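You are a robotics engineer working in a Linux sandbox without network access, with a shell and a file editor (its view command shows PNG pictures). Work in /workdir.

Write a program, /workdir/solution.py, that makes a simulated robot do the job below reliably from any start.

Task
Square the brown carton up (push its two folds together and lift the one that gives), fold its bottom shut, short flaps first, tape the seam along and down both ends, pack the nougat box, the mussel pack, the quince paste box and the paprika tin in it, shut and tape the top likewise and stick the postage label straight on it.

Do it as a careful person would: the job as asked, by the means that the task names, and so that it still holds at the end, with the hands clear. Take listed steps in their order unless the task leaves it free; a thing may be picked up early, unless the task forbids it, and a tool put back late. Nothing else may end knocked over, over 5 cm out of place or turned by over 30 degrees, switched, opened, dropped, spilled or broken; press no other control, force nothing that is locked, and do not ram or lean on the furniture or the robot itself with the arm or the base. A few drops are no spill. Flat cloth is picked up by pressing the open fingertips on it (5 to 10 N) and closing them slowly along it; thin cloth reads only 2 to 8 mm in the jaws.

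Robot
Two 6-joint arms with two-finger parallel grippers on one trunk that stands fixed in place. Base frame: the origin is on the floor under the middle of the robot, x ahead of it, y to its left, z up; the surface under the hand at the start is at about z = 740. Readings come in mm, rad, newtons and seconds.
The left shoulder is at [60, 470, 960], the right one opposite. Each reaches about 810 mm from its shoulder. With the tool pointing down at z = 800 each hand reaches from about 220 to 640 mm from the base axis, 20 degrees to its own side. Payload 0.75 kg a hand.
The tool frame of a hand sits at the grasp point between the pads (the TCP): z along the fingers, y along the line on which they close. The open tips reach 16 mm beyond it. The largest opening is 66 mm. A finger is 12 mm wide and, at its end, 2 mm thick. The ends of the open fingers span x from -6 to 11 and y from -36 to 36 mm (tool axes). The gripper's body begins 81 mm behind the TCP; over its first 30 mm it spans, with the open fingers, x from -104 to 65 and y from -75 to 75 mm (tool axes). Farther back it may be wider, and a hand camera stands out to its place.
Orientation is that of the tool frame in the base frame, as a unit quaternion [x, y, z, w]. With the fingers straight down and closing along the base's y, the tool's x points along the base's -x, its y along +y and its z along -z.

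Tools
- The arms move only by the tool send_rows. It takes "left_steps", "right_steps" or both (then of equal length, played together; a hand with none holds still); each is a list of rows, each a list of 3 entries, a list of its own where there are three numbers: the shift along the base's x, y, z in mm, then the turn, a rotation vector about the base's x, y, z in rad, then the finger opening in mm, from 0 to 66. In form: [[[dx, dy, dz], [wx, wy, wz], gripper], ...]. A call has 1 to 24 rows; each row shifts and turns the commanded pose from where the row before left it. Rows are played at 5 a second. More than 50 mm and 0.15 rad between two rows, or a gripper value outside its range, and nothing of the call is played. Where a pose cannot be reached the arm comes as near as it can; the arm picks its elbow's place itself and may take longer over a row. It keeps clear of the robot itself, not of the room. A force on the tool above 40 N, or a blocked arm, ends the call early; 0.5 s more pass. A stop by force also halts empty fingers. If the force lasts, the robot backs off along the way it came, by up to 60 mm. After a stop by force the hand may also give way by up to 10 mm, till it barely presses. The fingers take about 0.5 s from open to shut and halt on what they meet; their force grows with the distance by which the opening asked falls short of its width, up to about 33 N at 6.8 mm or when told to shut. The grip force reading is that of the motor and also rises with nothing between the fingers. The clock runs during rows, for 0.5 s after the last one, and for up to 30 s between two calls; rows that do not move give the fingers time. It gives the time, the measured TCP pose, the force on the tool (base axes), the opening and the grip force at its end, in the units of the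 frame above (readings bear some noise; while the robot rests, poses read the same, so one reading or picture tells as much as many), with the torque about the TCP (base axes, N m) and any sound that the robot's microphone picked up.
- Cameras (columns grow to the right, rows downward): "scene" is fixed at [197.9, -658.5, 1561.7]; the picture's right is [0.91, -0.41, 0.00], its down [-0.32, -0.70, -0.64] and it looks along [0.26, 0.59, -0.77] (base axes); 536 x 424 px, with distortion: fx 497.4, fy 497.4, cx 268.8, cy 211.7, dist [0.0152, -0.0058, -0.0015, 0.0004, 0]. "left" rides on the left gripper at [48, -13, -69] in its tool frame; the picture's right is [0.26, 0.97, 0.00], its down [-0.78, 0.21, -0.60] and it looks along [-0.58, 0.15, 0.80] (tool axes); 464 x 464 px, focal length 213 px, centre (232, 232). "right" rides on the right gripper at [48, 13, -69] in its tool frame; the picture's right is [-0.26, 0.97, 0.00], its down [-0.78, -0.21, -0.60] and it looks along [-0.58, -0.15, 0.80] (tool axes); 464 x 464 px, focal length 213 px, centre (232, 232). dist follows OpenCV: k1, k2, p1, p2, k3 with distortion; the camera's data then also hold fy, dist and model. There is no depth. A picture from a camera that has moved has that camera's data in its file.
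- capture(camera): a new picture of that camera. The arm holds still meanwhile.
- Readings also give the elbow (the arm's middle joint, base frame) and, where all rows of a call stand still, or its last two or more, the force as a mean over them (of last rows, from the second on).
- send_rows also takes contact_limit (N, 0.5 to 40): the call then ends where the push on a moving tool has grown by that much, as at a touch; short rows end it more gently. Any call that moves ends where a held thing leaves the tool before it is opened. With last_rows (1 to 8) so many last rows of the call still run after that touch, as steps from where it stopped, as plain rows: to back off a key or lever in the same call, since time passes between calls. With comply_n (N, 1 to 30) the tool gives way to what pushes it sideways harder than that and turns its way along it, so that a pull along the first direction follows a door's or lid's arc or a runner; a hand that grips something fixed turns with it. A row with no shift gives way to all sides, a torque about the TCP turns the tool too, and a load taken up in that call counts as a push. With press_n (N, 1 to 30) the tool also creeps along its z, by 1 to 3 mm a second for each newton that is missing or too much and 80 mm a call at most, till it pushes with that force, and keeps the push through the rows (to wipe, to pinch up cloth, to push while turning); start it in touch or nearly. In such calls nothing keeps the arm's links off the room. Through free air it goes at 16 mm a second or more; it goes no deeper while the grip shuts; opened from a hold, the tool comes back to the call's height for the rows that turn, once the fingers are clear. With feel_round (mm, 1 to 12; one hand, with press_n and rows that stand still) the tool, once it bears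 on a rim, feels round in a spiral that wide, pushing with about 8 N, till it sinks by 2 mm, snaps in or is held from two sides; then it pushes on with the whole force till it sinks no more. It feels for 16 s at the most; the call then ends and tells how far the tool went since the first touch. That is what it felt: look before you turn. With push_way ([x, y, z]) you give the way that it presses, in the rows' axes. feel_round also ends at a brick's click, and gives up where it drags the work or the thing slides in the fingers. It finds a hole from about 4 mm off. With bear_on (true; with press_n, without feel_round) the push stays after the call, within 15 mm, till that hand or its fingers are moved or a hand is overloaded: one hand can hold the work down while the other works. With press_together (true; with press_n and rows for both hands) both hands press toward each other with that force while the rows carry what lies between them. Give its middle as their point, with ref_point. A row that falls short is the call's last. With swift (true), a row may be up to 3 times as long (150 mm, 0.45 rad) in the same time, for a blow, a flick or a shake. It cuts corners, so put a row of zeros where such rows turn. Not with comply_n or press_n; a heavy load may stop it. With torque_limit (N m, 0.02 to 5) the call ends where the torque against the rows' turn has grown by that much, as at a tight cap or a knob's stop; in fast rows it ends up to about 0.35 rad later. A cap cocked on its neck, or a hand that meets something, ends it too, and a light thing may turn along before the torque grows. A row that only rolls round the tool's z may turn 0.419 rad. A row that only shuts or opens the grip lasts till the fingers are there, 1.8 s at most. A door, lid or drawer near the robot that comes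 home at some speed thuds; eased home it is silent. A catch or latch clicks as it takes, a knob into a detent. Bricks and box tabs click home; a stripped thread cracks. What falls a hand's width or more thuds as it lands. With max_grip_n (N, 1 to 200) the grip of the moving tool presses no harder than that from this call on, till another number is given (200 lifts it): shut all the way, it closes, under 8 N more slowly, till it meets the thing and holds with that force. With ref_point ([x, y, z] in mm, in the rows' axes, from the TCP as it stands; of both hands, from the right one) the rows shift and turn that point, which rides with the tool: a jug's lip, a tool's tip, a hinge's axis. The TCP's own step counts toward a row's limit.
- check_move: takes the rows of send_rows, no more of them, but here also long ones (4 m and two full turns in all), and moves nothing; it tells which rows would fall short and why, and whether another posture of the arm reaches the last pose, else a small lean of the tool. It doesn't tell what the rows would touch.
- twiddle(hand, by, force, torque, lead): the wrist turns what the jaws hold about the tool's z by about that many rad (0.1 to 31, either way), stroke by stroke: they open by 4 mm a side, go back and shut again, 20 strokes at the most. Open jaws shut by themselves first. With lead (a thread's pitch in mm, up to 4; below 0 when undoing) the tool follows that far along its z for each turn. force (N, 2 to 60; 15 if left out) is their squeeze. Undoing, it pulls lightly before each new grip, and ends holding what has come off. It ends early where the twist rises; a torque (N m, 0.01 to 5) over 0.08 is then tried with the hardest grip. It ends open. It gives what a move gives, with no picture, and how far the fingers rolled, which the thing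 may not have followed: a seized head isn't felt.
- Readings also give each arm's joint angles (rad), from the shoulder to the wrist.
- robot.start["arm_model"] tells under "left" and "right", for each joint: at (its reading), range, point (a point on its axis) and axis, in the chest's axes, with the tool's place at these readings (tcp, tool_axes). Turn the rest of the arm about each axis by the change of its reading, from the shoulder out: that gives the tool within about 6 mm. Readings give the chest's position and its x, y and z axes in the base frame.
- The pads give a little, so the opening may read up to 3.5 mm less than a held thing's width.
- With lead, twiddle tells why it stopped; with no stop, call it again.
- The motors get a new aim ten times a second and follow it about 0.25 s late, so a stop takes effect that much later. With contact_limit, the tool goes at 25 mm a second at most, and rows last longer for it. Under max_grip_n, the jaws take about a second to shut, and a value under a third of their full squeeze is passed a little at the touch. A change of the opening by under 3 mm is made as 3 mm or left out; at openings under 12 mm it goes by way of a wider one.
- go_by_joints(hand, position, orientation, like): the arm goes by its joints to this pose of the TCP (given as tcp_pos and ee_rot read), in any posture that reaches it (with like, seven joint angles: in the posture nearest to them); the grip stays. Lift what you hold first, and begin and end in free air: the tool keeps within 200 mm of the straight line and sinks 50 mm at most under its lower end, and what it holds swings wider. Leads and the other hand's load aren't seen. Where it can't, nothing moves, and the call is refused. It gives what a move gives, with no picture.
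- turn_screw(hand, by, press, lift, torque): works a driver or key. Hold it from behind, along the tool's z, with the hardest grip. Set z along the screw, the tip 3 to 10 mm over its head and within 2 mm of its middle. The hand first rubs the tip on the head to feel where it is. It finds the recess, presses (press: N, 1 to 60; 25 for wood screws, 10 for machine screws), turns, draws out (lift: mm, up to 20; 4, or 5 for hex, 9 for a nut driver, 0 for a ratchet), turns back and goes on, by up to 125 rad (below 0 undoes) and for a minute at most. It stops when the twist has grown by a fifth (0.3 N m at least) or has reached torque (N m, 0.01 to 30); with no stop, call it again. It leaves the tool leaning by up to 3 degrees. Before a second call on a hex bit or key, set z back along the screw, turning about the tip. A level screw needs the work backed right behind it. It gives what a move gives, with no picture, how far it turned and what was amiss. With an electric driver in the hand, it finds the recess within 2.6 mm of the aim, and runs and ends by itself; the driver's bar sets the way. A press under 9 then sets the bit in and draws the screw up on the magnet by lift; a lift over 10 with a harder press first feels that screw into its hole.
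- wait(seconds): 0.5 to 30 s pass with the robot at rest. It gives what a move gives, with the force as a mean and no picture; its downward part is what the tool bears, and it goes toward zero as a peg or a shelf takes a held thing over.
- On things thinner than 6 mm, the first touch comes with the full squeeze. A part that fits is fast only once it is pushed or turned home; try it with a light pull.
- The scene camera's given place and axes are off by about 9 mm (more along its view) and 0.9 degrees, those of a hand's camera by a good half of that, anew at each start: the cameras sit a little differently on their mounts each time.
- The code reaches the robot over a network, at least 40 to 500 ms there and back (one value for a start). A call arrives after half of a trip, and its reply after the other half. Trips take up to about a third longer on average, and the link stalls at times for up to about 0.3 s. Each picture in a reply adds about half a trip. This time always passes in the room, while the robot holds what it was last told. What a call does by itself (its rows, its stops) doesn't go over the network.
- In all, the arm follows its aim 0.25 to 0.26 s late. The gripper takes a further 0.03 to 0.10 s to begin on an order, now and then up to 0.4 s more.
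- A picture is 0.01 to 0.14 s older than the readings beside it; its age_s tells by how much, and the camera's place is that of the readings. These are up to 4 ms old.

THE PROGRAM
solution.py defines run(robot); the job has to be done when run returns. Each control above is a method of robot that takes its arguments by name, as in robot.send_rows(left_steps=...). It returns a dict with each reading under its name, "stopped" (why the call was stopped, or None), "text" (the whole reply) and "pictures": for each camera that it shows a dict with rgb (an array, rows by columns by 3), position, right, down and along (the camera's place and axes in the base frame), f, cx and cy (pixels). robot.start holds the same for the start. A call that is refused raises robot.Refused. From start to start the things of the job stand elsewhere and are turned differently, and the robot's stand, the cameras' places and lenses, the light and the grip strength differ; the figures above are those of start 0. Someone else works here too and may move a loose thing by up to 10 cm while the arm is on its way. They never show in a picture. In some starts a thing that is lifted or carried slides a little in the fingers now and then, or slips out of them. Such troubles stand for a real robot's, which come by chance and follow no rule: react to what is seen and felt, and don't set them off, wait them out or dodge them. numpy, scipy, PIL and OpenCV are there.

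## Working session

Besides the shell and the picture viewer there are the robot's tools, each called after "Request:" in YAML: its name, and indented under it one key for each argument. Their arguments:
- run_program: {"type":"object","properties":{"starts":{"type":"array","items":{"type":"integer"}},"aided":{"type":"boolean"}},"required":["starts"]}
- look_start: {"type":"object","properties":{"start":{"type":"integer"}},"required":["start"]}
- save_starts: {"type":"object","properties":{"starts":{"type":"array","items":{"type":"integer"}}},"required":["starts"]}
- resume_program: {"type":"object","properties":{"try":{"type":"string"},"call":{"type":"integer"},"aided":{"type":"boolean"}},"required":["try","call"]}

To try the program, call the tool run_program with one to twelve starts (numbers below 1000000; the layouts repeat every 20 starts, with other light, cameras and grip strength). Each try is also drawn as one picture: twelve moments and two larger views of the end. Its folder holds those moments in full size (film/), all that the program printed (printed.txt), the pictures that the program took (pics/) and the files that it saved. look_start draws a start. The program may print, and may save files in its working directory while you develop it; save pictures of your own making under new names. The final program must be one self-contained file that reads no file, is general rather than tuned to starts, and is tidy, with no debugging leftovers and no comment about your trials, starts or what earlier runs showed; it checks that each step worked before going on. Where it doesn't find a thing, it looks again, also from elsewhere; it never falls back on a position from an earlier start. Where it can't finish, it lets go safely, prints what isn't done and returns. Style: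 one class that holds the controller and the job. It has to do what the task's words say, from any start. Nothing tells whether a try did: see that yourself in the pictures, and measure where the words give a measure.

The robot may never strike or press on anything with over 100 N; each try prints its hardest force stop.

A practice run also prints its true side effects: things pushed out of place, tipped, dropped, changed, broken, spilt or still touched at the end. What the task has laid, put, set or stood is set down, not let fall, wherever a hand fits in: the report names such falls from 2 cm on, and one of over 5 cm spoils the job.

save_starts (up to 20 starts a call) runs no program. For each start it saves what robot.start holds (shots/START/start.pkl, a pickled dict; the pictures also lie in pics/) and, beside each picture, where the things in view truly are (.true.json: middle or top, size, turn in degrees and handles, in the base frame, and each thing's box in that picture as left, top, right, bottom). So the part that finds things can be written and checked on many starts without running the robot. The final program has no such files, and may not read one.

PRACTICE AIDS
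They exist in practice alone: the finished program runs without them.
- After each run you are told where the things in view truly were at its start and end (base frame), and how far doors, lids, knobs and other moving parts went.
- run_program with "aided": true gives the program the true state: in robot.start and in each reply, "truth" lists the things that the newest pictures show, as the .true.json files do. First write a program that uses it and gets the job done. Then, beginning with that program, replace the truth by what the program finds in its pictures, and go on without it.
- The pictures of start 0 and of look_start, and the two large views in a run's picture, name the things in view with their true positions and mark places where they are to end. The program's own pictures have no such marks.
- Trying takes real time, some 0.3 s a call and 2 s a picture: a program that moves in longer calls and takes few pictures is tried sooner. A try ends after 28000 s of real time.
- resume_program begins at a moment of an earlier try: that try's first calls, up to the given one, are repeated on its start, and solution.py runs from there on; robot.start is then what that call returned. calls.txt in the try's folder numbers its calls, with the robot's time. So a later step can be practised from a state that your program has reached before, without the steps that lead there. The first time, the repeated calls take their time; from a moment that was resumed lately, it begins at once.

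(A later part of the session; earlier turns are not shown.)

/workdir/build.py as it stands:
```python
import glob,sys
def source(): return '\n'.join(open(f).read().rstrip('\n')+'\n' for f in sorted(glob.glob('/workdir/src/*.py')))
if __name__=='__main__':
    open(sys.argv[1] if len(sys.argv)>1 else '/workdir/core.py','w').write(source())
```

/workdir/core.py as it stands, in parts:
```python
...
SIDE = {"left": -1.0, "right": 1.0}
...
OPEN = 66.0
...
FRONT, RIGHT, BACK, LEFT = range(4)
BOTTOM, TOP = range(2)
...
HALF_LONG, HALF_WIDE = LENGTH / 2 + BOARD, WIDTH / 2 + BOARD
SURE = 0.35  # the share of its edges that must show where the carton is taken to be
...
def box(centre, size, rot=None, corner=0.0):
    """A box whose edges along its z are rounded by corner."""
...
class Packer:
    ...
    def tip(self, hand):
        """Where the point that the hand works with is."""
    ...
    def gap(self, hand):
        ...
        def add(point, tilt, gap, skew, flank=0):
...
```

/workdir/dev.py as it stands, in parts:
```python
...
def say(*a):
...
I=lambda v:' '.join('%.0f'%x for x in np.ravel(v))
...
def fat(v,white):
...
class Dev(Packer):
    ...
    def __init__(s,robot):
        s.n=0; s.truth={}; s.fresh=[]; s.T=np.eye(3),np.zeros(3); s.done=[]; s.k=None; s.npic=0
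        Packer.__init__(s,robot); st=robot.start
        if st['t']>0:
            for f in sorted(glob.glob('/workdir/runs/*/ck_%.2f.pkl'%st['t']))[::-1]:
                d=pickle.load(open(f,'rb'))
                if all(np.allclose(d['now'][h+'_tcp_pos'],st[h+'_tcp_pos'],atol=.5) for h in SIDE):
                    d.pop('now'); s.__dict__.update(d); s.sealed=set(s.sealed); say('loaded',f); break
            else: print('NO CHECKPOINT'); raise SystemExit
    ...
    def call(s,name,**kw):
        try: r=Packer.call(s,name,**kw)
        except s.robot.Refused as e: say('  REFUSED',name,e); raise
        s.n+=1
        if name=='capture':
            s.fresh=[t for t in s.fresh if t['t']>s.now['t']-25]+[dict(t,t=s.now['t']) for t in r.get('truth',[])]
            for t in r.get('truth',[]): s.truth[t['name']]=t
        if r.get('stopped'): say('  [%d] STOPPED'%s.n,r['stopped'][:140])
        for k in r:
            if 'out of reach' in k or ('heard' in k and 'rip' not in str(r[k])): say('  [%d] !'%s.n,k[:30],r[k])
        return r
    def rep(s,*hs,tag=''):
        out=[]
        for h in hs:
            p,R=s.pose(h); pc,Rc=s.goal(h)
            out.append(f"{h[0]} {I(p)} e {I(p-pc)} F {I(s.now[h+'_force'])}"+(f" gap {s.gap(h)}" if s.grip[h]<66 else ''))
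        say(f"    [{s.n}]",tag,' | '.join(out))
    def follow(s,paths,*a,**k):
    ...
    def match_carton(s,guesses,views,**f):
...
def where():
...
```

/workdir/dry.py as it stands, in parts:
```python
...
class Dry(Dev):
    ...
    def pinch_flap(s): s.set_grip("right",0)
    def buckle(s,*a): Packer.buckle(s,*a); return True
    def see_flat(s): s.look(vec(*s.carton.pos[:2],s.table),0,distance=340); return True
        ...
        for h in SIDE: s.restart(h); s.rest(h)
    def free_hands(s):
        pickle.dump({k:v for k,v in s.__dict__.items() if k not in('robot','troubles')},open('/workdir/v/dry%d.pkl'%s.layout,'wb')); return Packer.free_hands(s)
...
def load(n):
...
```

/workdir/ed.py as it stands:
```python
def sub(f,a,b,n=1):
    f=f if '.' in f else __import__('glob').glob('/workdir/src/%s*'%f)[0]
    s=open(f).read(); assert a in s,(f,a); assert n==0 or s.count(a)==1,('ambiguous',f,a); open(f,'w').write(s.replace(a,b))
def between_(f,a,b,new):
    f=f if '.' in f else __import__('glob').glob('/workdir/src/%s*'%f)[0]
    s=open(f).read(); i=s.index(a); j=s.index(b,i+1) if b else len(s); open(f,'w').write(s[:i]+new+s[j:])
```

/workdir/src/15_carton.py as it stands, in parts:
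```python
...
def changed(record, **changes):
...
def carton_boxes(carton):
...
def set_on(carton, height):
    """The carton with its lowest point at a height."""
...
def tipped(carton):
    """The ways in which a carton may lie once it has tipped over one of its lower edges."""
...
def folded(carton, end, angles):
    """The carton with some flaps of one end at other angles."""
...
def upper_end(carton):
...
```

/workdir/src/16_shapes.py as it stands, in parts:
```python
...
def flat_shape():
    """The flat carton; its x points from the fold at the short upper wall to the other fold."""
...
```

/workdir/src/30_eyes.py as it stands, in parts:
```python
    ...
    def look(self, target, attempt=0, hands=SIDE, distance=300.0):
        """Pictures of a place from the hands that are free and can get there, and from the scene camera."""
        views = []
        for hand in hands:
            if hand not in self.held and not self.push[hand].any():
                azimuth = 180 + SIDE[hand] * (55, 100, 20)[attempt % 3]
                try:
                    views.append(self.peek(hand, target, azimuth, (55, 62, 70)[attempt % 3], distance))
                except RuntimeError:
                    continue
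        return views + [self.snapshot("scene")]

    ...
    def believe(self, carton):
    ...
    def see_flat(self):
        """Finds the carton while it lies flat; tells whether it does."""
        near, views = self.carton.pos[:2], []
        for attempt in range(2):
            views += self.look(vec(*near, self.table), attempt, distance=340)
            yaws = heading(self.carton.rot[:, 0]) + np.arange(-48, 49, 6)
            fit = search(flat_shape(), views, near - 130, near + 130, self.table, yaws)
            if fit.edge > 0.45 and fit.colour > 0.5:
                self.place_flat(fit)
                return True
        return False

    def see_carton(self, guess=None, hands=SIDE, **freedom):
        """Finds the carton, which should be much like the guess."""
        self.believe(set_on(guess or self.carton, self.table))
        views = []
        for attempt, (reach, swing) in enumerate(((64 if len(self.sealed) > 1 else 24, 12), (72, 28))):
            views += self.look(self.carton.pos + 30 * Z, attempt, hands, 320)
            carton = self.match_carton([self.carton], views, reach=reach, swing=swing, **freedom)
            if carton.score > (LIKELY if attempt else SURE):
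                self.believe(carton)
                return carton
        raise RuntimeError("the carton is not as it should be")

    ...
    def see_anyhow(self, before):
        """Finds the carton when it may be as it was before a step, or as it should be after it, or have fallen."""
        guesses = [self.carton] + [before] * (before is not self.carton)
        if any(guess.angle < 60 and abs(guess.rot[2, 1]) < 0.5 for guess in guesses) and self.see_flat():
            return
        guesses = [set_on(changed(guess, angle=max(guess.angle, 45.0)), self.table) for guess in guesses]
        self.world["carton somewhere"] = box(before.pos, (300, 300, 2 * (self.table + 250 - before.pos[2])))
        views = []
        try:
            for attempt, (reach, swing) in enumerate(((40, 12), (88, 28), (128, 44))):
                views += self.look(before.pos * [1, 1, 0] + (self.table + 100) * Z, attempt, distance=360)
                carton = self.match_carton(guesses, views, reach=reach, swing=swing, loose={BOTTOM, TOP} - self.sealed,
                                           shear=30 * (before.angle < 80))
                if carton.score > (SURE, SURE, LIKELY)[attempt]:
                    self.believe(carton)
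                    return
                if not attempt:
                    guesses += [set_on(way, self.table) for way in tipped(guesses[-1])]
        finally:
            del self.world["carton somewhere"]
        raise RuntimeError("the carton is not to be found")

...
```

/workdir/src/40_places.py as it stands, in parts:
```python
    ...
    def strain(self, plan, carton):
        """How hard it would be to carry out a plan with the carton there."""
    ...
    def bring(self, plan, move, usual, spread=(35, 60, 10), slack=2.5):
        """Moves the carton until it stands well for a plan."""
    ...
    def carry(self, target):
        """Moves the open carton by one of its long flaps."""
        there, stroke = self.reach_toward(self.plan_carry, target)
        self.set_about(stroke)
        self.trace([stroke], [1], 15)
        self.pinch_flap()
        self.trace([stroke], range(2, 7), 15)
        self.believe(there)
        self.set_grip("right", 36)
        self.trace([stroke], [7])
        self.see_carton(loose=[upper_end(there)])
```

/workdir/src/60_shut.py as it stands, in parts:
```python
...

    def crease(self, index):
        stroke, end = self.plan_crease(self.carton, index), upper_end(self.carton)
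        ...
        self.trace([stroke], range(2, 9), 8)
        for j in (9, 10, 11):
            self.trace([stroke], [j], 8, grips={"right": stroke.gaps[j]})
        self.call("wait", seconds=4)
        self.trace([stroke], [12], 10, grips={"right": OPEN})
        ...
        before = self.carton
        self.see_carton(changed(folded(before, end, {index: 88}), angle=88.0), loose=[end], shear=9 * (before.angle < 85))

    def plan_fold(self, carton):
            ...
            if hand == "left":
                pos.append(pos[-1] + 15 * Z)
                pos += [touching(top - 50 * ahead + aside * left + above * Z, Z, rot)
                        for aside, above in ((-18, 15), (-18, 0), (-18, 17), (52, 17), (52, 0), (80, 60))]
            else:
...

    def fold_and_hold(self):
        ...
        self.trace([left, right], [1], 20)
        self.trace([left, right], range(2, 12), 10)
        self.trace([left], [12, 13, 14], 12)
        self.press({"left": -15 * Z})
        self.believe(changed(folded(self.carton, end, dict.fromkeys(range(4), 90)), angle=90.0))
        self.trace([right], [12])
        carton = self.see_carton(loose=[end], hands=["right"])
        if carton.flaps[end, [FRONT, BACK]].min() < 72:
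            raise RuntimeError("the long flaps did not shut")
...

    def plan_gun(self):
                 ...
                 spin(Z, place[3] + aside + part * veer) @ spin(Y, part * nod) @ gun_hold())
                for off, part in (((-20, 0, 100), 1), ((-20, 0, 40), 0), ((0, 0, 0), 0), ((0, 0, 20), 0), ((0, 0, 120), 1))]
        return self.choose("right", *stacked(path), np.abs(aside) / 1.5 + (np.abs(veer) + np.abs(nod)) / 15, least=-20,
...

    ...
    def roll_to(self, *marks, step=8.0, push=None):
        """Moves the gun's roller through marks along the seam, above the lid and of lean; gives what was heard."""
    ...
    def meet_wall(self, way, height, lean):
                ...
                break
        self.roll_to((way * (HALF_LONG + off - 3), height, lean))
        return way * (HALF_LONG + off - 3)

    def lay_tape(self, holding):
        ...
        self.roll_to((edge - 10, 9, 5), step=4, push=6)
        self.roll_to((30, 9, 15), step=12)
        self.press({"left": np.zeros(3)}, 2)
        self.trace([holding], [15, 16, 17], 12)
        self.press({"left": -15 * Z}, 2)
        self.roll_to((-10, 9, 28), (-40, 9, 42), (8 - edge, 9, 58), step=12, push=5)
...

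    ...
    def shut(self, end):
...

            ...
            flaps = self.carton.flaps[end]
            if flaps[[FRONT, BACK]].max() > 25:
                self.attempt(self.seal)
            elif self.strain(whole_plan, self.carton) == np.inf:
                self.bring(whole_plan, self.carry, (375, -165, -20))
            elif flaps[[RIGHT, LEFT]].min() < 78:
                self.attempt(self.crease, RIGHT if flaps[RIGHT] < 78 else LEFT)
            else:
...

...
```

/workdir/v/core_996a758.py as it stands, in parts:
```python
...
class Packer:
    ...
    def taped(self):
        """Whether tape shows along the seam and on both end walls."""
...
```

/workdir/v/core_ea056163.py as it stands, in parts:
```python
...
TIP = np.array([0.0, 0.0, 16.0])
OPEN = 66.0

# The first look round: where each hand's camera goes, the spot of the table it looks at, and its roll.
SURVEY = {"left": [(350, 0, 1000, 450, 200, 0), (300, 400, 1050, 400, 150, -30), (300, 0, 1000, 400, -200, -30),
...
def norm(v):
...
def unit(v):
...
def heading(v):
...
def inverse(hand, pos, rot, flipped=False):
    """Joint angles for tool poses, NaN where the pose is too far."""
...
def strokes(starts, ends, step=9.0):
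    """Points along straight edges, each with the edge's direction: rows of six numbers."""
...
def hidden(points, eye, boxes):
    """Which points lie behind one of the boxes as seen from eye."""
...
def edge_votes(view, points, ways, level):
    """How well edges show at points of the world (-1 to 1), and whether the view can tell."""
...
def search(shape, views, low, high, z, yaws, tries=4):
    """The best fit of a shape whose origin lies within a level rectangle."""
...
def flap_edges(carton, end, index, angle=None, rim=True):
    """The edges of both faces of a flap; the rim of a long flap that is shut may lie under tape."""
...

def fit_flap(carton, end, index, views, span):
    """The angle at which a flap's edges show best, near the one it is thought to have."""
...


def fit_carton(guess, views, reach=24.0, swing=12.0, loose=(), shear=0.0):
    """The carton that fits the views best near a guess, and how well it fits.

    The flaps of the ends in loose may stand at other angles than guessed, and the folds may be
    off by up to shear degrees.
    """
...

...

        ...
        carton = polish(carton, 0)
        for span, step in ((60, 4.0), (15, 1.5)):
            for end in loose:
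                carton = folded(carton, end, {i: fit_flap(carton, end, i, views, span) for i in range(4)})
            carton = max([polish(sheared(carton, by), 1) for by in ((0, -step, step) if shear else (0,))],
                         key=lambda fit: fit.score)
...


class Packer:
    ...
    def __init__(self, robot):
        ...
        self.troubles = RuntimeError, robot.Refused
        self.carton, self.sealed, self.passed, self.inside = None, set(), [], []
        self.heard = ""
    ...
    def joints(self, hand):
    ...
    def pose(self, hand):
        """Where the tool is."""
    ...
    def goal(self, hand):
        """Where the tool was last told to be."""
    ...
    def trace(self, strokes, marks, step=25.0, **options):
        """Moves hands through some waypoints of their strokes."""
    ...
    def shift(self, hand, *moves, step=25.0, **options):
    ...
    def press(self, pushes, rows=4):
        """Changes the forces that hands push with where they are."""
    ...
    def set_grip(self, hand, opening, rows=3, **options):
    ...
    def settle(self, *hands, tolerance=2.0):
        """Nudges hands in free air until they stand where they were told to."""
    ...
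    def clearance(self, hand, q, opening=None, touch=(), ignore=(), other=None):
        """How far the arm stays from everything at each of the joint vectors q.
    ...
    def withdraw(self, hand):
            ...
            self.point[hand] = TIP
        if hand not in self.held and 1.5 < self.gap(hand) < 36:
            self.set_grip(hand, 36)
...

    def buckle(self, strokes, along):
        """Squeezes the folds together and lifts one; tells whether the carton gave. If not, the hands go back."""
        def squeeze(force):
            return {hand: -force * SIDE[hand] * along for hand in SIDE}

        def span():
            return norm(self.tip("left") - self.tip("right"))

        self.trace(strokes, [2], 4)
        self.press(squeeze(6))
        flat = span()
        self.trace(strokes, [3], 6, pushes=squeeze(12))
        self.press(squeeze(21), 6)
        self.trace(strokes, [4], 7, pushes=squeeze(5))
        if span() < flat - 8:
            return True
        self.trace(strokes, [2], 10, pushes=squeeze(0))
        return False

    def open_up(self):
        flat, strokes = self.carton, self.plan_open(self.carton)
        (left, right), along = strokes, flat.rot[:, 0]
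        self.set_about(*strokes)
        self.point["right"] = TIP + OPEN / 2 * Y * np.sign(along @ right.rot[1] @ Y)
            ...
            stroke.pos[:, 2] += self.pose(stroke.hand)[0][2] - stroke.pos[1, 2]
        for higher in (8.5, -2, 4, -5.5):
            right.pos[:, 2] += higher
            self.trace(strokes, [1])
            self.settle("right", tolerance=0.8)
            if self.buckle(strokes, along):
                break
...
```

```bash
cd /workdir; export OMP_NUM_THREADS=1 OPENBLAS_NUM_THREADS=1; cat > fl2.py <<'EOF'
import pickle,numpy as np
R=pickle.load(open('v/fl.pkl','rb')); A=np.arange(-69,120,3.)
true,spur=[],[]
for name,i,fl,o,full,nv in R:
    n=(38 if i%2 else 48)*nv   # points
    o=o/n; near=np.abs(A-fl[i])<7; far=np.abs(A-fl[i])>14
    hid=i%2 and fl[[0,2]].max()>40
    kind='hidden' if hid else ('long90' if i%2==0 and fl[i]>80 else 'long51' if i%2==0 and fl[i]>40 else 'short85' if fl[i]>60 else 'open')
    true.append((kind,o[near].max(),o[far].max(),name,i,A[far][o[far].argmax()]))
for k in ('open','short85','long51','long90','hidden'):
    t=np.array([x[1:3] for x in true if x[0]==k]); pc=lambda v:np.round(np.percentile(v,[0,5,25,50,75,95,100]),3)
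    print(k,len(t),'\n true',pc(t[:,0]),'\n spur',pc(t[:,1]),'\n diff',pc(t[:,0]-t[:,1]))
EOF
python3 fl2.py
```

```text
open 197 
 true [-0.017  0.027  0.168  0.211  0.244  0.33   0.395] 
 spur [-0.069 -0.046 -0.011  0.012  0.045  0.118  0.288] 
 diff [-0.134 -0.011  0.127  0.194  0.247  0.305  0.41 ]
short85 35 
 true [0.013 0.027 0.181 0.222 0.32  0.521 0.55 ] 
 spur [0.006 0.014 0.043 0.079 0.137 0.214 0.239] 
 diff [-0.017 -0.005  0.101  0.138  0.203  0.309  0.355]
long51 15 
 true [0.121 0.122 0.234 0.318 0.398 0.437 0.442] 
 spur [0.007 0.041 0.071 0.125 0.153 0.182 0.183] 
 diff [0.055 0.063 0.138 0.207 0.26  0.315 0.315]
long90 59 
 true [0.002 0.004 0.016 0.061 0.326 0.374 0.441] 
 spur [0.024 0.049 0.088 0.122 0.157 0.235 0.289] 
 diff [-0.227 -0.159 -0.111 -0.02   0.193  0.281  0.315]
hidden 74 
 true [-0.012 -0.006  0.     0.     0.     0.019  0.042] 
 spur [-0.021 -0.     0.003  0.029  0.074  0.156  0.257] 
 diff [-0.257 -0.156 -0.074 -0.029 -0.     0.017  0.05 ]
```

```bash
cd /workdir; export OMP_NUM_THREADS=1 OPENBLAS_NUM_THREADS=1; cat src/16_shapes.py | head -30; cat > fl3.py <<'EOF'
exec(open('/workdir/fv.py').read().split("if __name__")[0])
for f in sorted(glob.glob('/workdir/runs/*/fit_*.pkl')):
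    d=pickle.load(open(f,'rb')); t=d['true']
    if t is None or not d['f'].get('reach',1) or (abs(t.rot[2,1])>.9 and t.angle>60): continue
    V=[fat(v,d['white']) for v in d['views']]; near=t.pos[:2]
    fit=search(flat_shape(),V,near-130,near+130,d['table'],heading(t.rot[:,0])+np.arange(-48,49,6))
    print(f[14:-4],len(V),'th %.0f up %s'%(t.angle,I(t.rot[2]*10)),'e %.2f c %.2f'%(fit.edge,fit.colour),I(fit.place[:2]-near))
EOF
python3 fl3.py
```

```text
def solid(size, colour, step=9.0):
    """The shape of a box that stands on its origin."""
    b = box((0, 0, size[2] / 2), size)
    xs, ys = (np.linspace(6 - half, half - 6, count) for half, count in zip(b.half, (5, 3)))
    return Record(boxes=[b], edges=box_edges(b, step), spots=spots(colour, xs, ys, size[2]))


def gun_shape():
    """The tape gun on its side, with its origin at the height of its middle."""
    boxes = gun_boxes(np.zeros(3), np.eye(3))
    rim = [ring((35, 9, 27), 54), ring((35, 9, 27), 38)]
    marks = [spots("red", [-140, -110, -80, -50], [-18], 14), spots("red", [15, 55], [-11, 29], 29),
             spots("orange", [-11, 81], [9], 29), spots("orange", [35], [-37, 55], 29)]
    return Record(boxes=[box((35, 9, 0), (76, 76, 52)), boxes["gun handle"]], spots=np.vstack(marks),
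                  edges=np.vstack(rim + [box_edges(boxes["gun handle"])]))


def label_shape(ground="slate"):
    """The label on a ground of some colour; its x points from the free end to the yellow band."""
    band = strokes([(40, -38, 0)], [(40, 38, 0)])
    marks = [spots("white", [-50, -15, 15], [-34, 34], 0), spots("yellow", [48], [-33, 0, 33], 0),
             spots(ground, [0, 65], [-48, 48], 0)]
    return Record(boxes=[], edges=np.vstack([box_edges(box((0, 0, 0), LABEL + (0,)), 6), band]), spots=np.vstack(marks))


def flat_shape():
    """The flat carton; its x points from the fold at the short upper wall to the other fold."""
    long, wide, top = (LENGTH + WIDTH) / 2, HINGE[0] + FLAP, 2 * BOARD
    slots = strokes([(WIDTH - long, s * HINGE[0], top) for s in (-1, 1)], [(WIDTH - long, s * wide, top) for s in (-1, 1)], 4)
085_start13/fit_0080 3 th 2 up 0 -0 10 e 0.59 c 0.39 1 -1
085_start13/fit_0103 3 th 2 up 0 0 10 e 0.60 c 0.41 1 -1
085_start13/fit_0108 6 th 2 up 0 0 10 e 0.62 c 0.41 1 -1
085_start13/fit_0113 9 th 2 up 0 0 10 e 0.61 c 0.44 1 -1
085_start13/fit_0132 3 th 2 up 0 0 10 e 0.59 c 0.38 1 -1
085_start13/fit_0155 3 th 2 up 0 -0 10 e 0.58 c 0.39 1 -1
085_start13/fit_0176 3 th 2 up 0 -0 10 e 0.60 c 0.40 1 -1
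085_start13/fit_0181 6 th 2 up 0 -0 10 e 0.61 c 0.39 1 0
085_start13/fit_0186 9 th 2 up 0 -0 10 e 0.61 c 0.41 1 -1
085_start13/fit_0205 3 th 2 up 0 -0 10 e 0.60 c 0.35 1 -1
085_start13/fit_0228 3 th 2 up 0 -0 10 e 0.58 c 0.35 2 -0
085_start13/fit_0253 3 th 2 up 0 -0 10 e 0.58 c 0.37 2 -0
085_start14/fit_0080 3 th 2 up 0 0 10 e 0.56 c 0.47 1 0
085_start14/fit_0115 3 th 2 up 0 -0 10 e 0.55 c 0.60 -1 0
085_start14/fit_0120 6 th 2 up 0 -0 10 e 0.59 c 0.64 0 0
085_start14/fit_0141 3 th 2 up 0 -0 10 e 0.58 c 0.57 0 -0
085_start14/fit_0146 6 th 2 up 0 -0 10 e 0.59 c 0.57 0 0
085_start14/fit_0151 9 th 2 up 0 -0 10 e 0.60 c 0.60 0 -2
085_start14/fit_0171 3 th 2 up 0 -0 10 e 0.56 c 0.53 1 -0
085_start14/fit_0215 3 th 2 up 0 -0 10 e 0.56 c 0.53 1 -0
085_start4/fit_0074 3 th 2 up 0 -0 10 e 0.64 c 0.65 0 -3
085_start4/fit_0079 6 th 2 up 0 -0 10 e 0.67 c 0.66 -0 -2
085_start4/fit_0084 9 th 2 up 0 -0 10 e 0.67 c 0.67 -0 -3
085_start4/fit_0128 3 th 2 up 0 0 10 e 0.64 c 0.65 1 -3
085_start4/fit_0133 6 th 2 up 0 0 10 e 0.67 c 0.67 0 -3
085_start4/fit_0138 9 th 2 up 0 0 10 e 0.68 c 0.68 -0 -3
085_start4/fit_0181 3 th 2 up 0 -0 10 e 0.65 c 0.68 0 -3
085_start4/fit_0186 6 th 2 up 0 -0 10 e 0.68 c 0.69 0 -3
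085_start4/fit_0191 9 th 2 up 0 -0 10 e 0.68 c 0.69 -0 -3
085_start6/fit_0076 3 th 2 up 0 -0 10 e 0.61 c 0.76 0 -2
085_start6/fit_0081 6 th 2 up 0 -0 10 e 0.64 c 0.81 0 -2
085_start6/fit_0086 9 th 2 up 0 -0 10 e 0.65 c 0.81 0 -2
085_start6/fit_0118 3 th 2 up 0 0 10 e 0.66 c 0.71 -0 -2
085_start6/fit_0123 6 th 2 up 0 0 10 e 0.69 c 0.74 -0 -2
085_start6/fit_0128 9 th 2 up 0 -0 10 e 0.69 c 0.74 -0 -2
085_start6/fit_0171 3 th 2 up 0 0 10 e 0.66 c 0.76 0 0
085_start6/fit_0176 6 th 2 up 0 0 10 e 0.69 c 0.79 0 0
085_start6/fit_0181 9 th 2 up 0 0 10 e 0.70 c 0.79 0 -1
085_start6/fit_0224 3 th 2 up 0 -0 10 e 0.68 c 0.76 -0 -2
085_start6/fit_0229 6 th 2 up 0 -0 10 e 0.70 c 0.79 -0 -2
085_start6/fit_0234 9 th 2 up 0 -0 10 e 0.71 c 0.79 -0 -2
086_start6/fit_0088 3 th 45 up 0 0 10 e 0.18 c 0.57 -4 -20
087_start6/fit_0103 3 th 43 up -0 -0 10 e 0.23 c 0.46 7 89
087_start6/fit_0108 6 th 43 up 0 0 10 e 0.21 c 0.47 7 89
087_start6/fit_0113 9 th 43 up 0 0 10 e 0.22 c 0.43 7 89
087_start6/fit_0118 3 th 43 up 0 0 10 e 0.27 c 0.29 96 -87
087_start6/fit_0123 6 th 43 up 0 0 10 e 0.22 c 0.32 96 -82
087_start6/fit_0129 9 th 43 up 0 0 10 e 0.16 c 0.47 -3 -85
088_start6/fit_0106 3 th 44 up -0 -10 -0 e 0.20 c 0.10 -43 31
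088_start6/fit_0114 3 th 44 up -0 -10 0 e 0.16 c 0.05 -42 110
091_start0/fit_0081 3 th 2 up -0 0 10 e 0.55 c 0.47 1 1
091_start0/fit_0141 3 th 2 up 0 0 10 e 0.54 c 0.45 1 -0
091_start0/fit_0146 6 th 2 up 0 0 10 e 0.58 c 0.48 1 -1
091_start0/fit_0183 3 th 46 up -0 0 10 e 0.13 c 0.34 15 -35
091_start0/fit_0199 3 th 44 up -0 -10 -0 e 0.21 c 0.06 -58 -97
091_start14/fit_0084 3 th 2 up 0 0 10 e 0.60 c 0.56 1 -1
091_start14/fit_0111 3 th 2 up 0 0 10 e 0.59 c 0.54 1 -2
091_start14/fit_0116 6 th 2 up 0 0 10 e 0.60 c 0.55 0 -1
091_start14/fit_0143 3 th 49 up 0 0 10 e 0.16 c 0.49 30 -31
091_start14/fit_0148 6 th 49 up 0 -0 10 e 0.16 c 0.48 25 -16
091_start14/fit_0165 3 th 47 up -0 -10 0 e 0.17 c 0.04 -85 114
091_start14/fit_0170 6 th 47 up -0 -10 0 e 0.15 c 0.04 -85 52
091_start4/fit_0096 3 th 48 up -0 0 10 e 0.19 c 0.43 21 -3
091_start4/fit_0113 3 th 48 up 0 -10 0 e 0.20 c 0.02 -67 42
091_start9/fit_0098 3 th 49 up -0 -0 10 e 0.13 c 0.49 26 -31
091_start9/fit_0115 3 th 46 up 0 -10 -0 e 0.24 c 0.06 -44 -109
```

```bash
cd /workdir; cat > e1.py <<'EOF'
from ed import *
# flaps
between_('17','def fit_flap','def fit_carton','''def fit_flaps(carton, end, views):
    """The carton with the flaps of one end at the angles at which their edges show best."""
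    angles = np.arange(-69, 118, 3.0)
    for index in (FRONT, BACK, RIGHT, LEFT):
        if index % 2 and carton.flaps[end, [FRONT, BACK]].max() > 35:
            break
        edges = np.array([flap_edges(carton, end, index, angle) for angle in angles])
        others = [b for name, b in carton_boxes(carton).items() if name != f"carton flap {end}{index}"]
        score = 0.07 * np.exp(-((angles - carton.flaps[end, index]) / 20) ** 2)
        for view in views:
            votes, known = edge_votes(view, edges[..., :3], edges[..., 3:], 1)
            score += ((votes - 0.15 * known) * ~hidden(edges[..., :3], view.pos, others)).mean(-1) / len(views)
        carton = folded(carton, end, {index: angles[np.argmax(score)]})
    return carton


''')
sub('17','''    The flaps of the ends in loose may stand at other angles than guessed, and the folds may be
    off by up to shear degrees.''','''    Where one of the ends in loose is up, its flaps may stand at other angles than guessed. The
    folds may be off by up to shear degrees.''')
sub('17','''        for span, step in ((60, 4.0), (15, 1.5)):
            for end in loose:
                carton = folded(carton, end, {i: fit_flap(carton, end, i, views, span) for i in range(4)})
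''','''        for step in (4.0, 1.5):
            if upper_end(guess) in loose and abs(guess.rot[2, 1]) > 0.9:
                carton = fit_flaps(changed(carton, flaps=guess.flaps), upper_end(guess), views)
''')
sub('30','if fit.edge > 0.45 and fit.colour > 0.5:','if fit.edge > 0.42 and fit.colour > 0.2:')
between_('30','        guesses = [set_on(changed(guess, angle=max','        finally:\n            del self.world["carton somewhere"]','''        guesses = [set_on(changed(guess, angle=max(guess.angle, 45.0)), self.table) for guess in guesses]
        fallen = [set_on(way, self.table) for way in tipped(guesses[-1])]
        freedom = dict(loose={BOTTOM, TOP} - self.taped, shear=20 * (before.flaps[BOTTOM].max() < 60))
        self.world["carton somewhere"] = box(before.pos, (300, 300, 2 * (self.table + 250 - before.pos[2])))
        views, best = [], None
        try:
            for attempt, (reach, swing) in enumerate(((48, 12), (96, 28), (136, 44))):
                views += self.look(before.pos * [1, 1, 0] + (self.table + 100) * Z, attempt, distance=360)
                best = self.match_carton(guesses + [best] * attempt, views, reach=reach, swing=swing, **freedom)
                if attempt and best.score < SURE:
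                    other = self.match_carton(fallen, views, reach=reach, swing=swing)
                    best = other if other.score > best.score + 0.04 else best
                if best.score > (SURE, SURE, LIKELY)[attempt]:
                    self.believe(best)
                    return
''')
sub('30','guesses + [best] * attempt','guesses')
sub('30','views, best = [], None','views = []')
sub('20','self.carton, self.sealed, self.passed, self.inside = None, set(), [], []','self.carton, self.taped, self.sealed, self.passed, self.inside = None, set(), set(), [], []')
sub('30','(64 if len(self.sealed) > 1 else 24, 12)','(64 if len(self.taped) > 1 else 24, 12)')
sub('40','self.see_carton(loose=[upper_end(there)])','self.see_carton(loose=[upper_end(there)], shear=10 * (there.flaps[BOTTOM].max() < 60))')
# withdraw
between_('35','        if hand not in self.held and 1.5 < self.gap','    def free_hands','''        if hand not in self.held and self.gap(hand) > 1.5 and self.grip[hand] < OPEN:
            self.set_grip(hand, min(self.gap(hand) + 25, OPEN))
        pos, rot = self.goal(hand)
        if self.clearance(hand, self.joints(hand)) > 30:
            return
        back = -rot[:, 2]
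        ways = unit(np.array([Z, back, Z + back, Z + 2 * back * [1, 1, 0], 3 * Z + back]))
        q = inverse(hand, pos + ways[:, None] * np.linspace(5, 70, 14)[:, None], np.broadcast_to(rot, (5, 14, 3, 3)),
                    self.aim[hand][4] + self.offset[hand][4] < 0)
        room = self.clearance(hand, np.nan_to_num(q))
        merit = np.where(np.isnan(q).any((1, 2)), -np.inf, (room + 4 * np.minimum(room, 0)).mean(-1) + 6 * ways[:, 2])
        self.shift(hand, 70 * ways[np.argmax(merit)], step=15)

''')
# opening
between_('50','    def buckle','    def open_up','''    def buckle(self, strokes, along):
        """Squeezes the folds together and lifts one; tells whether the carton gave. If not, the hands go back."""
        def squeeze(force):
            return {hand: -force * SIDE[hand] * along for hand in SIDE}

        def span():
            return norm(self.tip("left") - self.tip("right"))

        self.trace(strokes, [2], 4)
        self.press(squeeze(6))
        flat = span()
        self.trace(strokes, [3], 6, pushes=squeeze(12))
        if (self.goal("right")[0] - self.pose("right")[0]) @ along > 8:
            strokes[1].pos[:, 2] -= 1.5  # the tip went over the fold
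        else:
            self.press(squeeze(21), 6)
            self.trace(strokes, [4], 7, pushes=squeeze(5))
            if span() < flat - 8:
                return True
        self.trace(strokes, [2], 10, pushes=squeeze(0))
        return False

''')
sub('50','''        for higher in (8.5, -2, 4, -5.5):
            right.pos[:, 2] += higher
            self.trace(strokes, [1])
            self.settle("right", tolerance=0.8)
''','''        for higher in (8.5, -2, 4, -5.5):
            right.pos[:, 2] += higher
            self.trace(strokes, [1])
''')
# crease
sub('60','''        for j in (9, 10, 11):
            self.trace([stroke], [j], 8, grips={"right": stroke.gaps[j]})
''','''        for j in (9, 10, 11):
            self.knead(stroke, j)
''')
sub('60','''    def crease(self, index):''','''    def knead(self, stroke, mark):
        """Goes on to a waypoint while the fingers close on a flap that slides between them."""
        for _ in range(3):
            try:
                self.trace([stroke], [mark], 8, grips={"right": stroke.gaps[mark]})
                return
            except RuntimeError as stop:
                if "left the tool" not in str(stop):
                    raise

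    def crease(self, index):''')
sub('60','loose=[end], shear=9 * (before.angle < 85))','loose=[end], shear=10 * (before.flaps[BOTTOM].max() < 60))')
# fold
sub('60','''        self.trace([left, right], range(2, 12), 10)
        self.trace([left], [12, 13, 14], 12)
        self.press({"left": -15 * Z})
        self.believe(changed(folded(self.carton, end, dict.fromkeys(range(4), 90)), angle=90.0))
        self.trace([right], [12])
        carton = self.see_carton(loose=[end], hands=["right"])
''','''        self.trace([left, right], range(2, 12), 10, pushes=dict.fromkeys(SIDE, -3 * Z))
        self.press({"right": -16 * Z})
        self.trace([left], [12, 13, 14], 10)
        self.press({"left": -ANCHOR * Z, "right": np.zeros(3)})
        self.believe(changed(folded(self.carton, end, dict.fromkeys(range(4), 90)), angle=90.0))
        self.trace([right], [12])
        carton = self.see_carton(loose={end} - self.taped, hands=["right"])
''')
sub('60','''                pos.append(pos[-1] + 15 * Z)''','''                pos.append(pos[-1] + 13 * Z)''')
sub('60','for aside, above in ((-18, 15), (-18, 0)','for aside, above in ((-18, 11), (-18, 0)')
sub('00','OPEN = 66.0\n','OPEN = 66.0\nANCHOR = 24.0  # the force with which one hand holds the carton down while the other tapes it\n')
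sub('60','self.press({"left": -15 * Z}, 2)','self.press({"left": -ANCHOR * Z}, 3)')
sub('60','(((-20, 0, 100), 1), ((-20, 0, 40), 0)','(((-10, 0, 100), 1), ((-3, 0, 40), 0)')
sub('60','''        self.roll_to((30, 9, 15), step=12)
''','''        if "rip" in self.roll_to((30, 9, 15), step=12):
            self.taped.add(upper_end(self.carton))
''')
sub('60','''        self.roll_to((way * (HALF_LONG + off - 3), height, lean))
        return way * (HALF_LONG + off - 3)''','''        self.roll_to((way * (HALF_LONG + off - 4), height, lean))
        return way * (HALF_LONG + off - 4)''')
sub('60','''            if flaps[[FRONT, BACK]].max() > 25:
                self.attempt(self.seal)
            elif self.strain(whole_plan, self.carton) == np.inf:
                self.bring(whole_plan, self.carry, (375, -165, -20))
            elif flaps[[RIGHT, LEFT]].min() < 78:
''','''            begun = flaps[[FRONT, BACK]].max() > 25
            if self.strain(whole_plan, self.carton) == np.inf:
                self.bring(whole_plan, self.drag if begun else self.carry, (375, -165, -20))
            elif not begun and flaps[[RIGHT, LEFT]].min() < 78:
''')
sub('dev.py',"""if 'out of reach' in k or ('heard' in k and 'rip' not in str(r[k])): say""","""if 'out of reach' in k or ('heard' in k and str(r[k]).replace('rip','').strip(', ')): say""")
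sub('dev.py',"""say(f"    [{s.n}]",tag,' | '.join(out))""","""say(f"    [{s.n}]",tag,' | '.join(out),str(s.now.get('heard','')))""")
sub('dev.py',"s.sealed=set(s.sealed);","s.sealed=set(s.sealed); s.taped|=s.sealed;")
EOF
python3 e1.py && python3 build.py && grep -n "fit_flap\b" -r src *.py | head; cat dry.py | head -60
```

```text
e1.py:3:between_('17','def fit_flap','def fit_carton','''def fit_flaps(carton, end, views):
e1.py:25:                carton = folded(carton, end, {i: fit_flap(carton, end, i, views, span) for i in range(4)})
exec(open('/workdir/dev.py').read())
class Fake:
    class Refused(Exception): pass
    def __init__(s,n): s.start=pickle.load(open('/workdir/shots/%d/start.pkl'%n,'rb'))
class Dry(Dev):
    rows=0
    def call(s,name,**kw):
        s.n+=1; r=dict(s.now); r['stopped']=None
        k=max([len(v) for n,v in kw.items() if n.endswith('_steps')]+[0]); r['t']+=k/5+.8+kw.get('seconds',0)+3*(name=='go_by_joints')
        for h in SIDE:
            p,R=forward(h,s.aim[h]); r[h+'_tcp_pos']=p.tolist(); r[h+'_ee_rot']=Rotation.from_matrix(R).as_quat().tolist(); r[h+'_joint angles']=np.insert(s.aim[h],2,0).tolist()
            r[h+'_finger_gap']=max(s.grip[h],s.width.get(h,0))
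        s.now=r; s.heard+='rip snap'; return r
    width={}
    def grasp(s,name,stroke,width,*a):
        s.width={stroke.hand:width}; Packer.grasp(s,name,stroke,width,*a)
    def unload(s,h): s.width={}; return Packer.unload(s,h)
    def snapshot(s,c): s.call('capture'); return None
    def ck(s,name=''): say('CK',name,'t %.0f'%s.now['t'],'cpu %.0f'%(time.process_time()-s.t0))
    def match_carton(s,guesses,views,**f): return changed(guesses[0],score=1)
    def spot(s,n,views): s.note(n,s.things[n].shape,s.things[n].place); return 0
    def check_carton(s,views): pass
    def pinch_flap(s): s.set_grip("right",0)
    def buckle(s,*a): Packer.buckle(s,*a); return True
    def see_flat(s): s.look(vec(*s.carton.pos[:2],s.table),0,distance=340); return True
    def tape_cover(s):
        top, ahead, left = lid(s.carton)
        for way in (1,-1): s.peek("right", top + way * HALF_LONG * ahead, heading(way * ahead - 0.7 * left), 40, 200)
        return [1]
    def survey(s):
        s.__dict__.update(pickle.load(open('/workdir/v/map%d.pkl'%s.layout,'rb'))); s.homes={}
        for h in SIDE: s.restart(h); s.rest(h)
    def free_hands(s):
        pickle.dump({k:v for k,v in s.__dict__.items() if k not in('robot','troubles')},open('/workdir/v/dry%d.pkl'%s.layout,'wb')); return Packer.free_hands(s)
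    def attempt(s,step,*a):
        s.ck(step.__name__+' '+' '.join(str(x) if not isinstance(x,Record) else I(x.pos[:2]) for x in a)); step(*a)
def load(n):
    global _log; _log=sys.stdout
    d=Dry(Fake(n)); d.__dict__.update(pickle.load(open('/workdir/v/dry%d.pkl'%n,'rb'))); d.t0=time.process_time(); return d
if __name__=='__main__' and len(sys.argv)>1:
    _log=sys.stdout
    for n in map(int,sys.argv[1:]):
        say('######## layout',n); d=Dry(Fake(n)); d.layout=n; d.t0=time.process_time()
        try: d.work()
        except Exception: say(traceback.format_exc())
        say('end t %.0f calls %d cpu %.0f'%(d.now['t'],d.n,time.process_time()-d.t0))
```

```bash
cd /workdir; export OMP_NUM_THREADS=1 OPENBLAS_NUM_THREADS=1; (timeout 500 python3 dry.py 1 | tail -32 | cut -c1-150) & (timeout 500 python3 ft.py '091_start0:0[23]*' | cut -c1-120); wait; cat solution.py
```

```text
091 0208 lrs old 0.39 new 0.39 true 0.42 err 2 -1 0 0.2 th 43/44 fl -1 0 1 -0 0s
091 0220 lrs old 0.41 new 0.41 true 0.41 err 0 0 0 -0.1 th 86/86 fl 2 0 0 2 2s
091 0225 lrs old 0.40 new 0.40 true 0.39 err -0 1 0 0.4 th 86/86 fl 2 0 0 2 0s
091 0235 lrs old 0.27 new 0.27 true 0.39 err -9 6 0 -0.3 th 86/76 fl 2 -6 0 -2 1s
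091 0240 lrslrs old 0.29 new 0.29 true 0.44 err -10 6 0 0.0 th 86/76 fl 2 0 3 2 2s
091 0246 lrs old 0.30 new 0.30 true 0.33 err 1 6 0 -10.9 th 86/76 fl 2 0 3 -2 0s
091 0260 lrs old 0.16 new 0.14 true 0.23 err -72 29 -6 -4.3 th 86/87 fl 2 -86 1 8 1s
091 0265 lrslrs old 0.33 new 0.36 true 0.38 err 2 2 0 1.1 th 86/87 fl -1 1 1 2 9s
091 0271 lrs old 0.32 new 0.32 true 0.37 err 3 2 0 1.4 th 86/87 fl -1 -68 1 -1 0s
091 0281 lrs old 0.32 new 0.36 true 0.40 err 2 -0 0 1.0 th 86/87 fl -0 1 -2 -1 1s
091 0286 lrslrs old 0.33 new 0.40 true 0.42 err 1 1 0 1.0 th 86/87 fl -0 -2 1 2 3s
091 0294 lrs old 0.31 new 0.31 true 0.33 err 3 4 0 2.0 th 86/87 fl -0 -74 1 -1 1s
091 0309 lrs old 0.38 new 0.39 true 0.39 err 1 2 0 -0.2 th 88/87 fl -0 -1 1 2 1s
091 0317 lrs old 0.34 new 0.34 true 0.33 err 2 4 0 0.6 th 88/87 fl -0 0 1 2 0s
091 0331 lrs old 0.12 new 0.09 true 0.42 err 95 -12 -4 -13.2 th 88/87 fl -0 -38 -2 -79 1s
091 0336 lrslrs old 0.33 new 0.37 true 0.45 err 1 -1 -4 0.8 th 88/87 fl -3 -2 7 -1 9s
091 0341 lrslrslrs old 0.35 new 0.41 true 0.49 err 2 1 -4 0.2 th 88/87 fl -6 -2 7 -4 20s
091 0348 lrs old 0.35 new 0.35 true 0.40 err 1 -3 -4 -0.1 th 88/87 fl -3 -1 4 -85 0s
091 0358 lrs old 0.35 new 0.39 true 0.41 err 2 1 0 0.0 th 88/87 fl 1 -2 1 -3 1s
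091 0365 lrs old 0.31 new 0.31 true 0.34 err 1 1 -0 0.6 th 88/87 fl 1 -1 1 -93 0s
091 0379 lrs old 0.38 new 0.38 true 0.40 err 2 -2 0 0.4 th 88/87 fl 1 1 -2 -3 1s
091 0386 lrs old 0.38 new 0.38 true 0.40 err 1 -1 -0 0.7 th 88/87 fl 1 2 -2 -5 0s
091 0394 rs old 0.27 new 0.26 true 0.31 err 2 -1 0 1.0 th 90/92 fl -2 -1 -0 -2 1s
091 0397 rsrs old 0.33 new 0.33 true 0.38 err 2 -1 -0 0.7 th 90/92 fl -2 -1 -3 -2 1s
CK carry 373 -212 t 148 cpu 23
CK crease 1 t 169 cpu 23
CK crease 3 t 198 cpu 23
CK seal  t 239 cpu 23
== turning it over t 367
CK roll_over  t 367 cpu 24
== packing it t 421
  place 360 -120 -12 strain 3.2 now 373 -212 -13 strain 9.1 (3 s)
CK carry 360 -120 t 421 cpu 27
CK spread  t 452 cpu 27
  place 387 -307 -17 strain 8.0 now 360 -120 -12 strain 32.4 (9 s)
CK carry 387 -307 t 489 cpu 37
CK pack_next  t 513 cpu 37
CK pack_next  t 542 cpu 41
CK pack_next  t 586 cpu 42
CK pack_next  t 612 cpu 44
CK pack_next  t 652 cpu 45
CK pack_next  t 676 cpu 47
   tight right plan_move carton with mussel pack 3 @8 (-0 33 6); carton flap 12 4 @8 (51 13 -84)
   tight right plan_move carton with mussel pack 3 @8 (-0 33 6); carton flap 12 4 @8 (51 13 -84)
CK pack_next  t 718 cpu 47
== shutting and taping its top t 757
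  place 386 -174 -27 strain 2.7 now 387 -307 -17 strain inf (10 s)
CK carry 386 -174 t 757 cpu 57
CK crease 1 t 782 cpu 57
CK crease 3 t 824 cpu 57
CK seal  t 862 cpu 57
== sticking the label on t 996
  place 392 -122 -15 strain 1.7 now 386 -174 -27 strain 1.9 (4 s)
CK lay_label  t 996 cpu 62
CK dab  t 1039 cpu 62
end t 1123 calls 570 cpu 62
exec(open('/workdir/dev.py').read())
def run(robot):
    go(robot,until=lambda s,n:getattr(s,'fails',0)>=4 or s.now['t']>1900)
```

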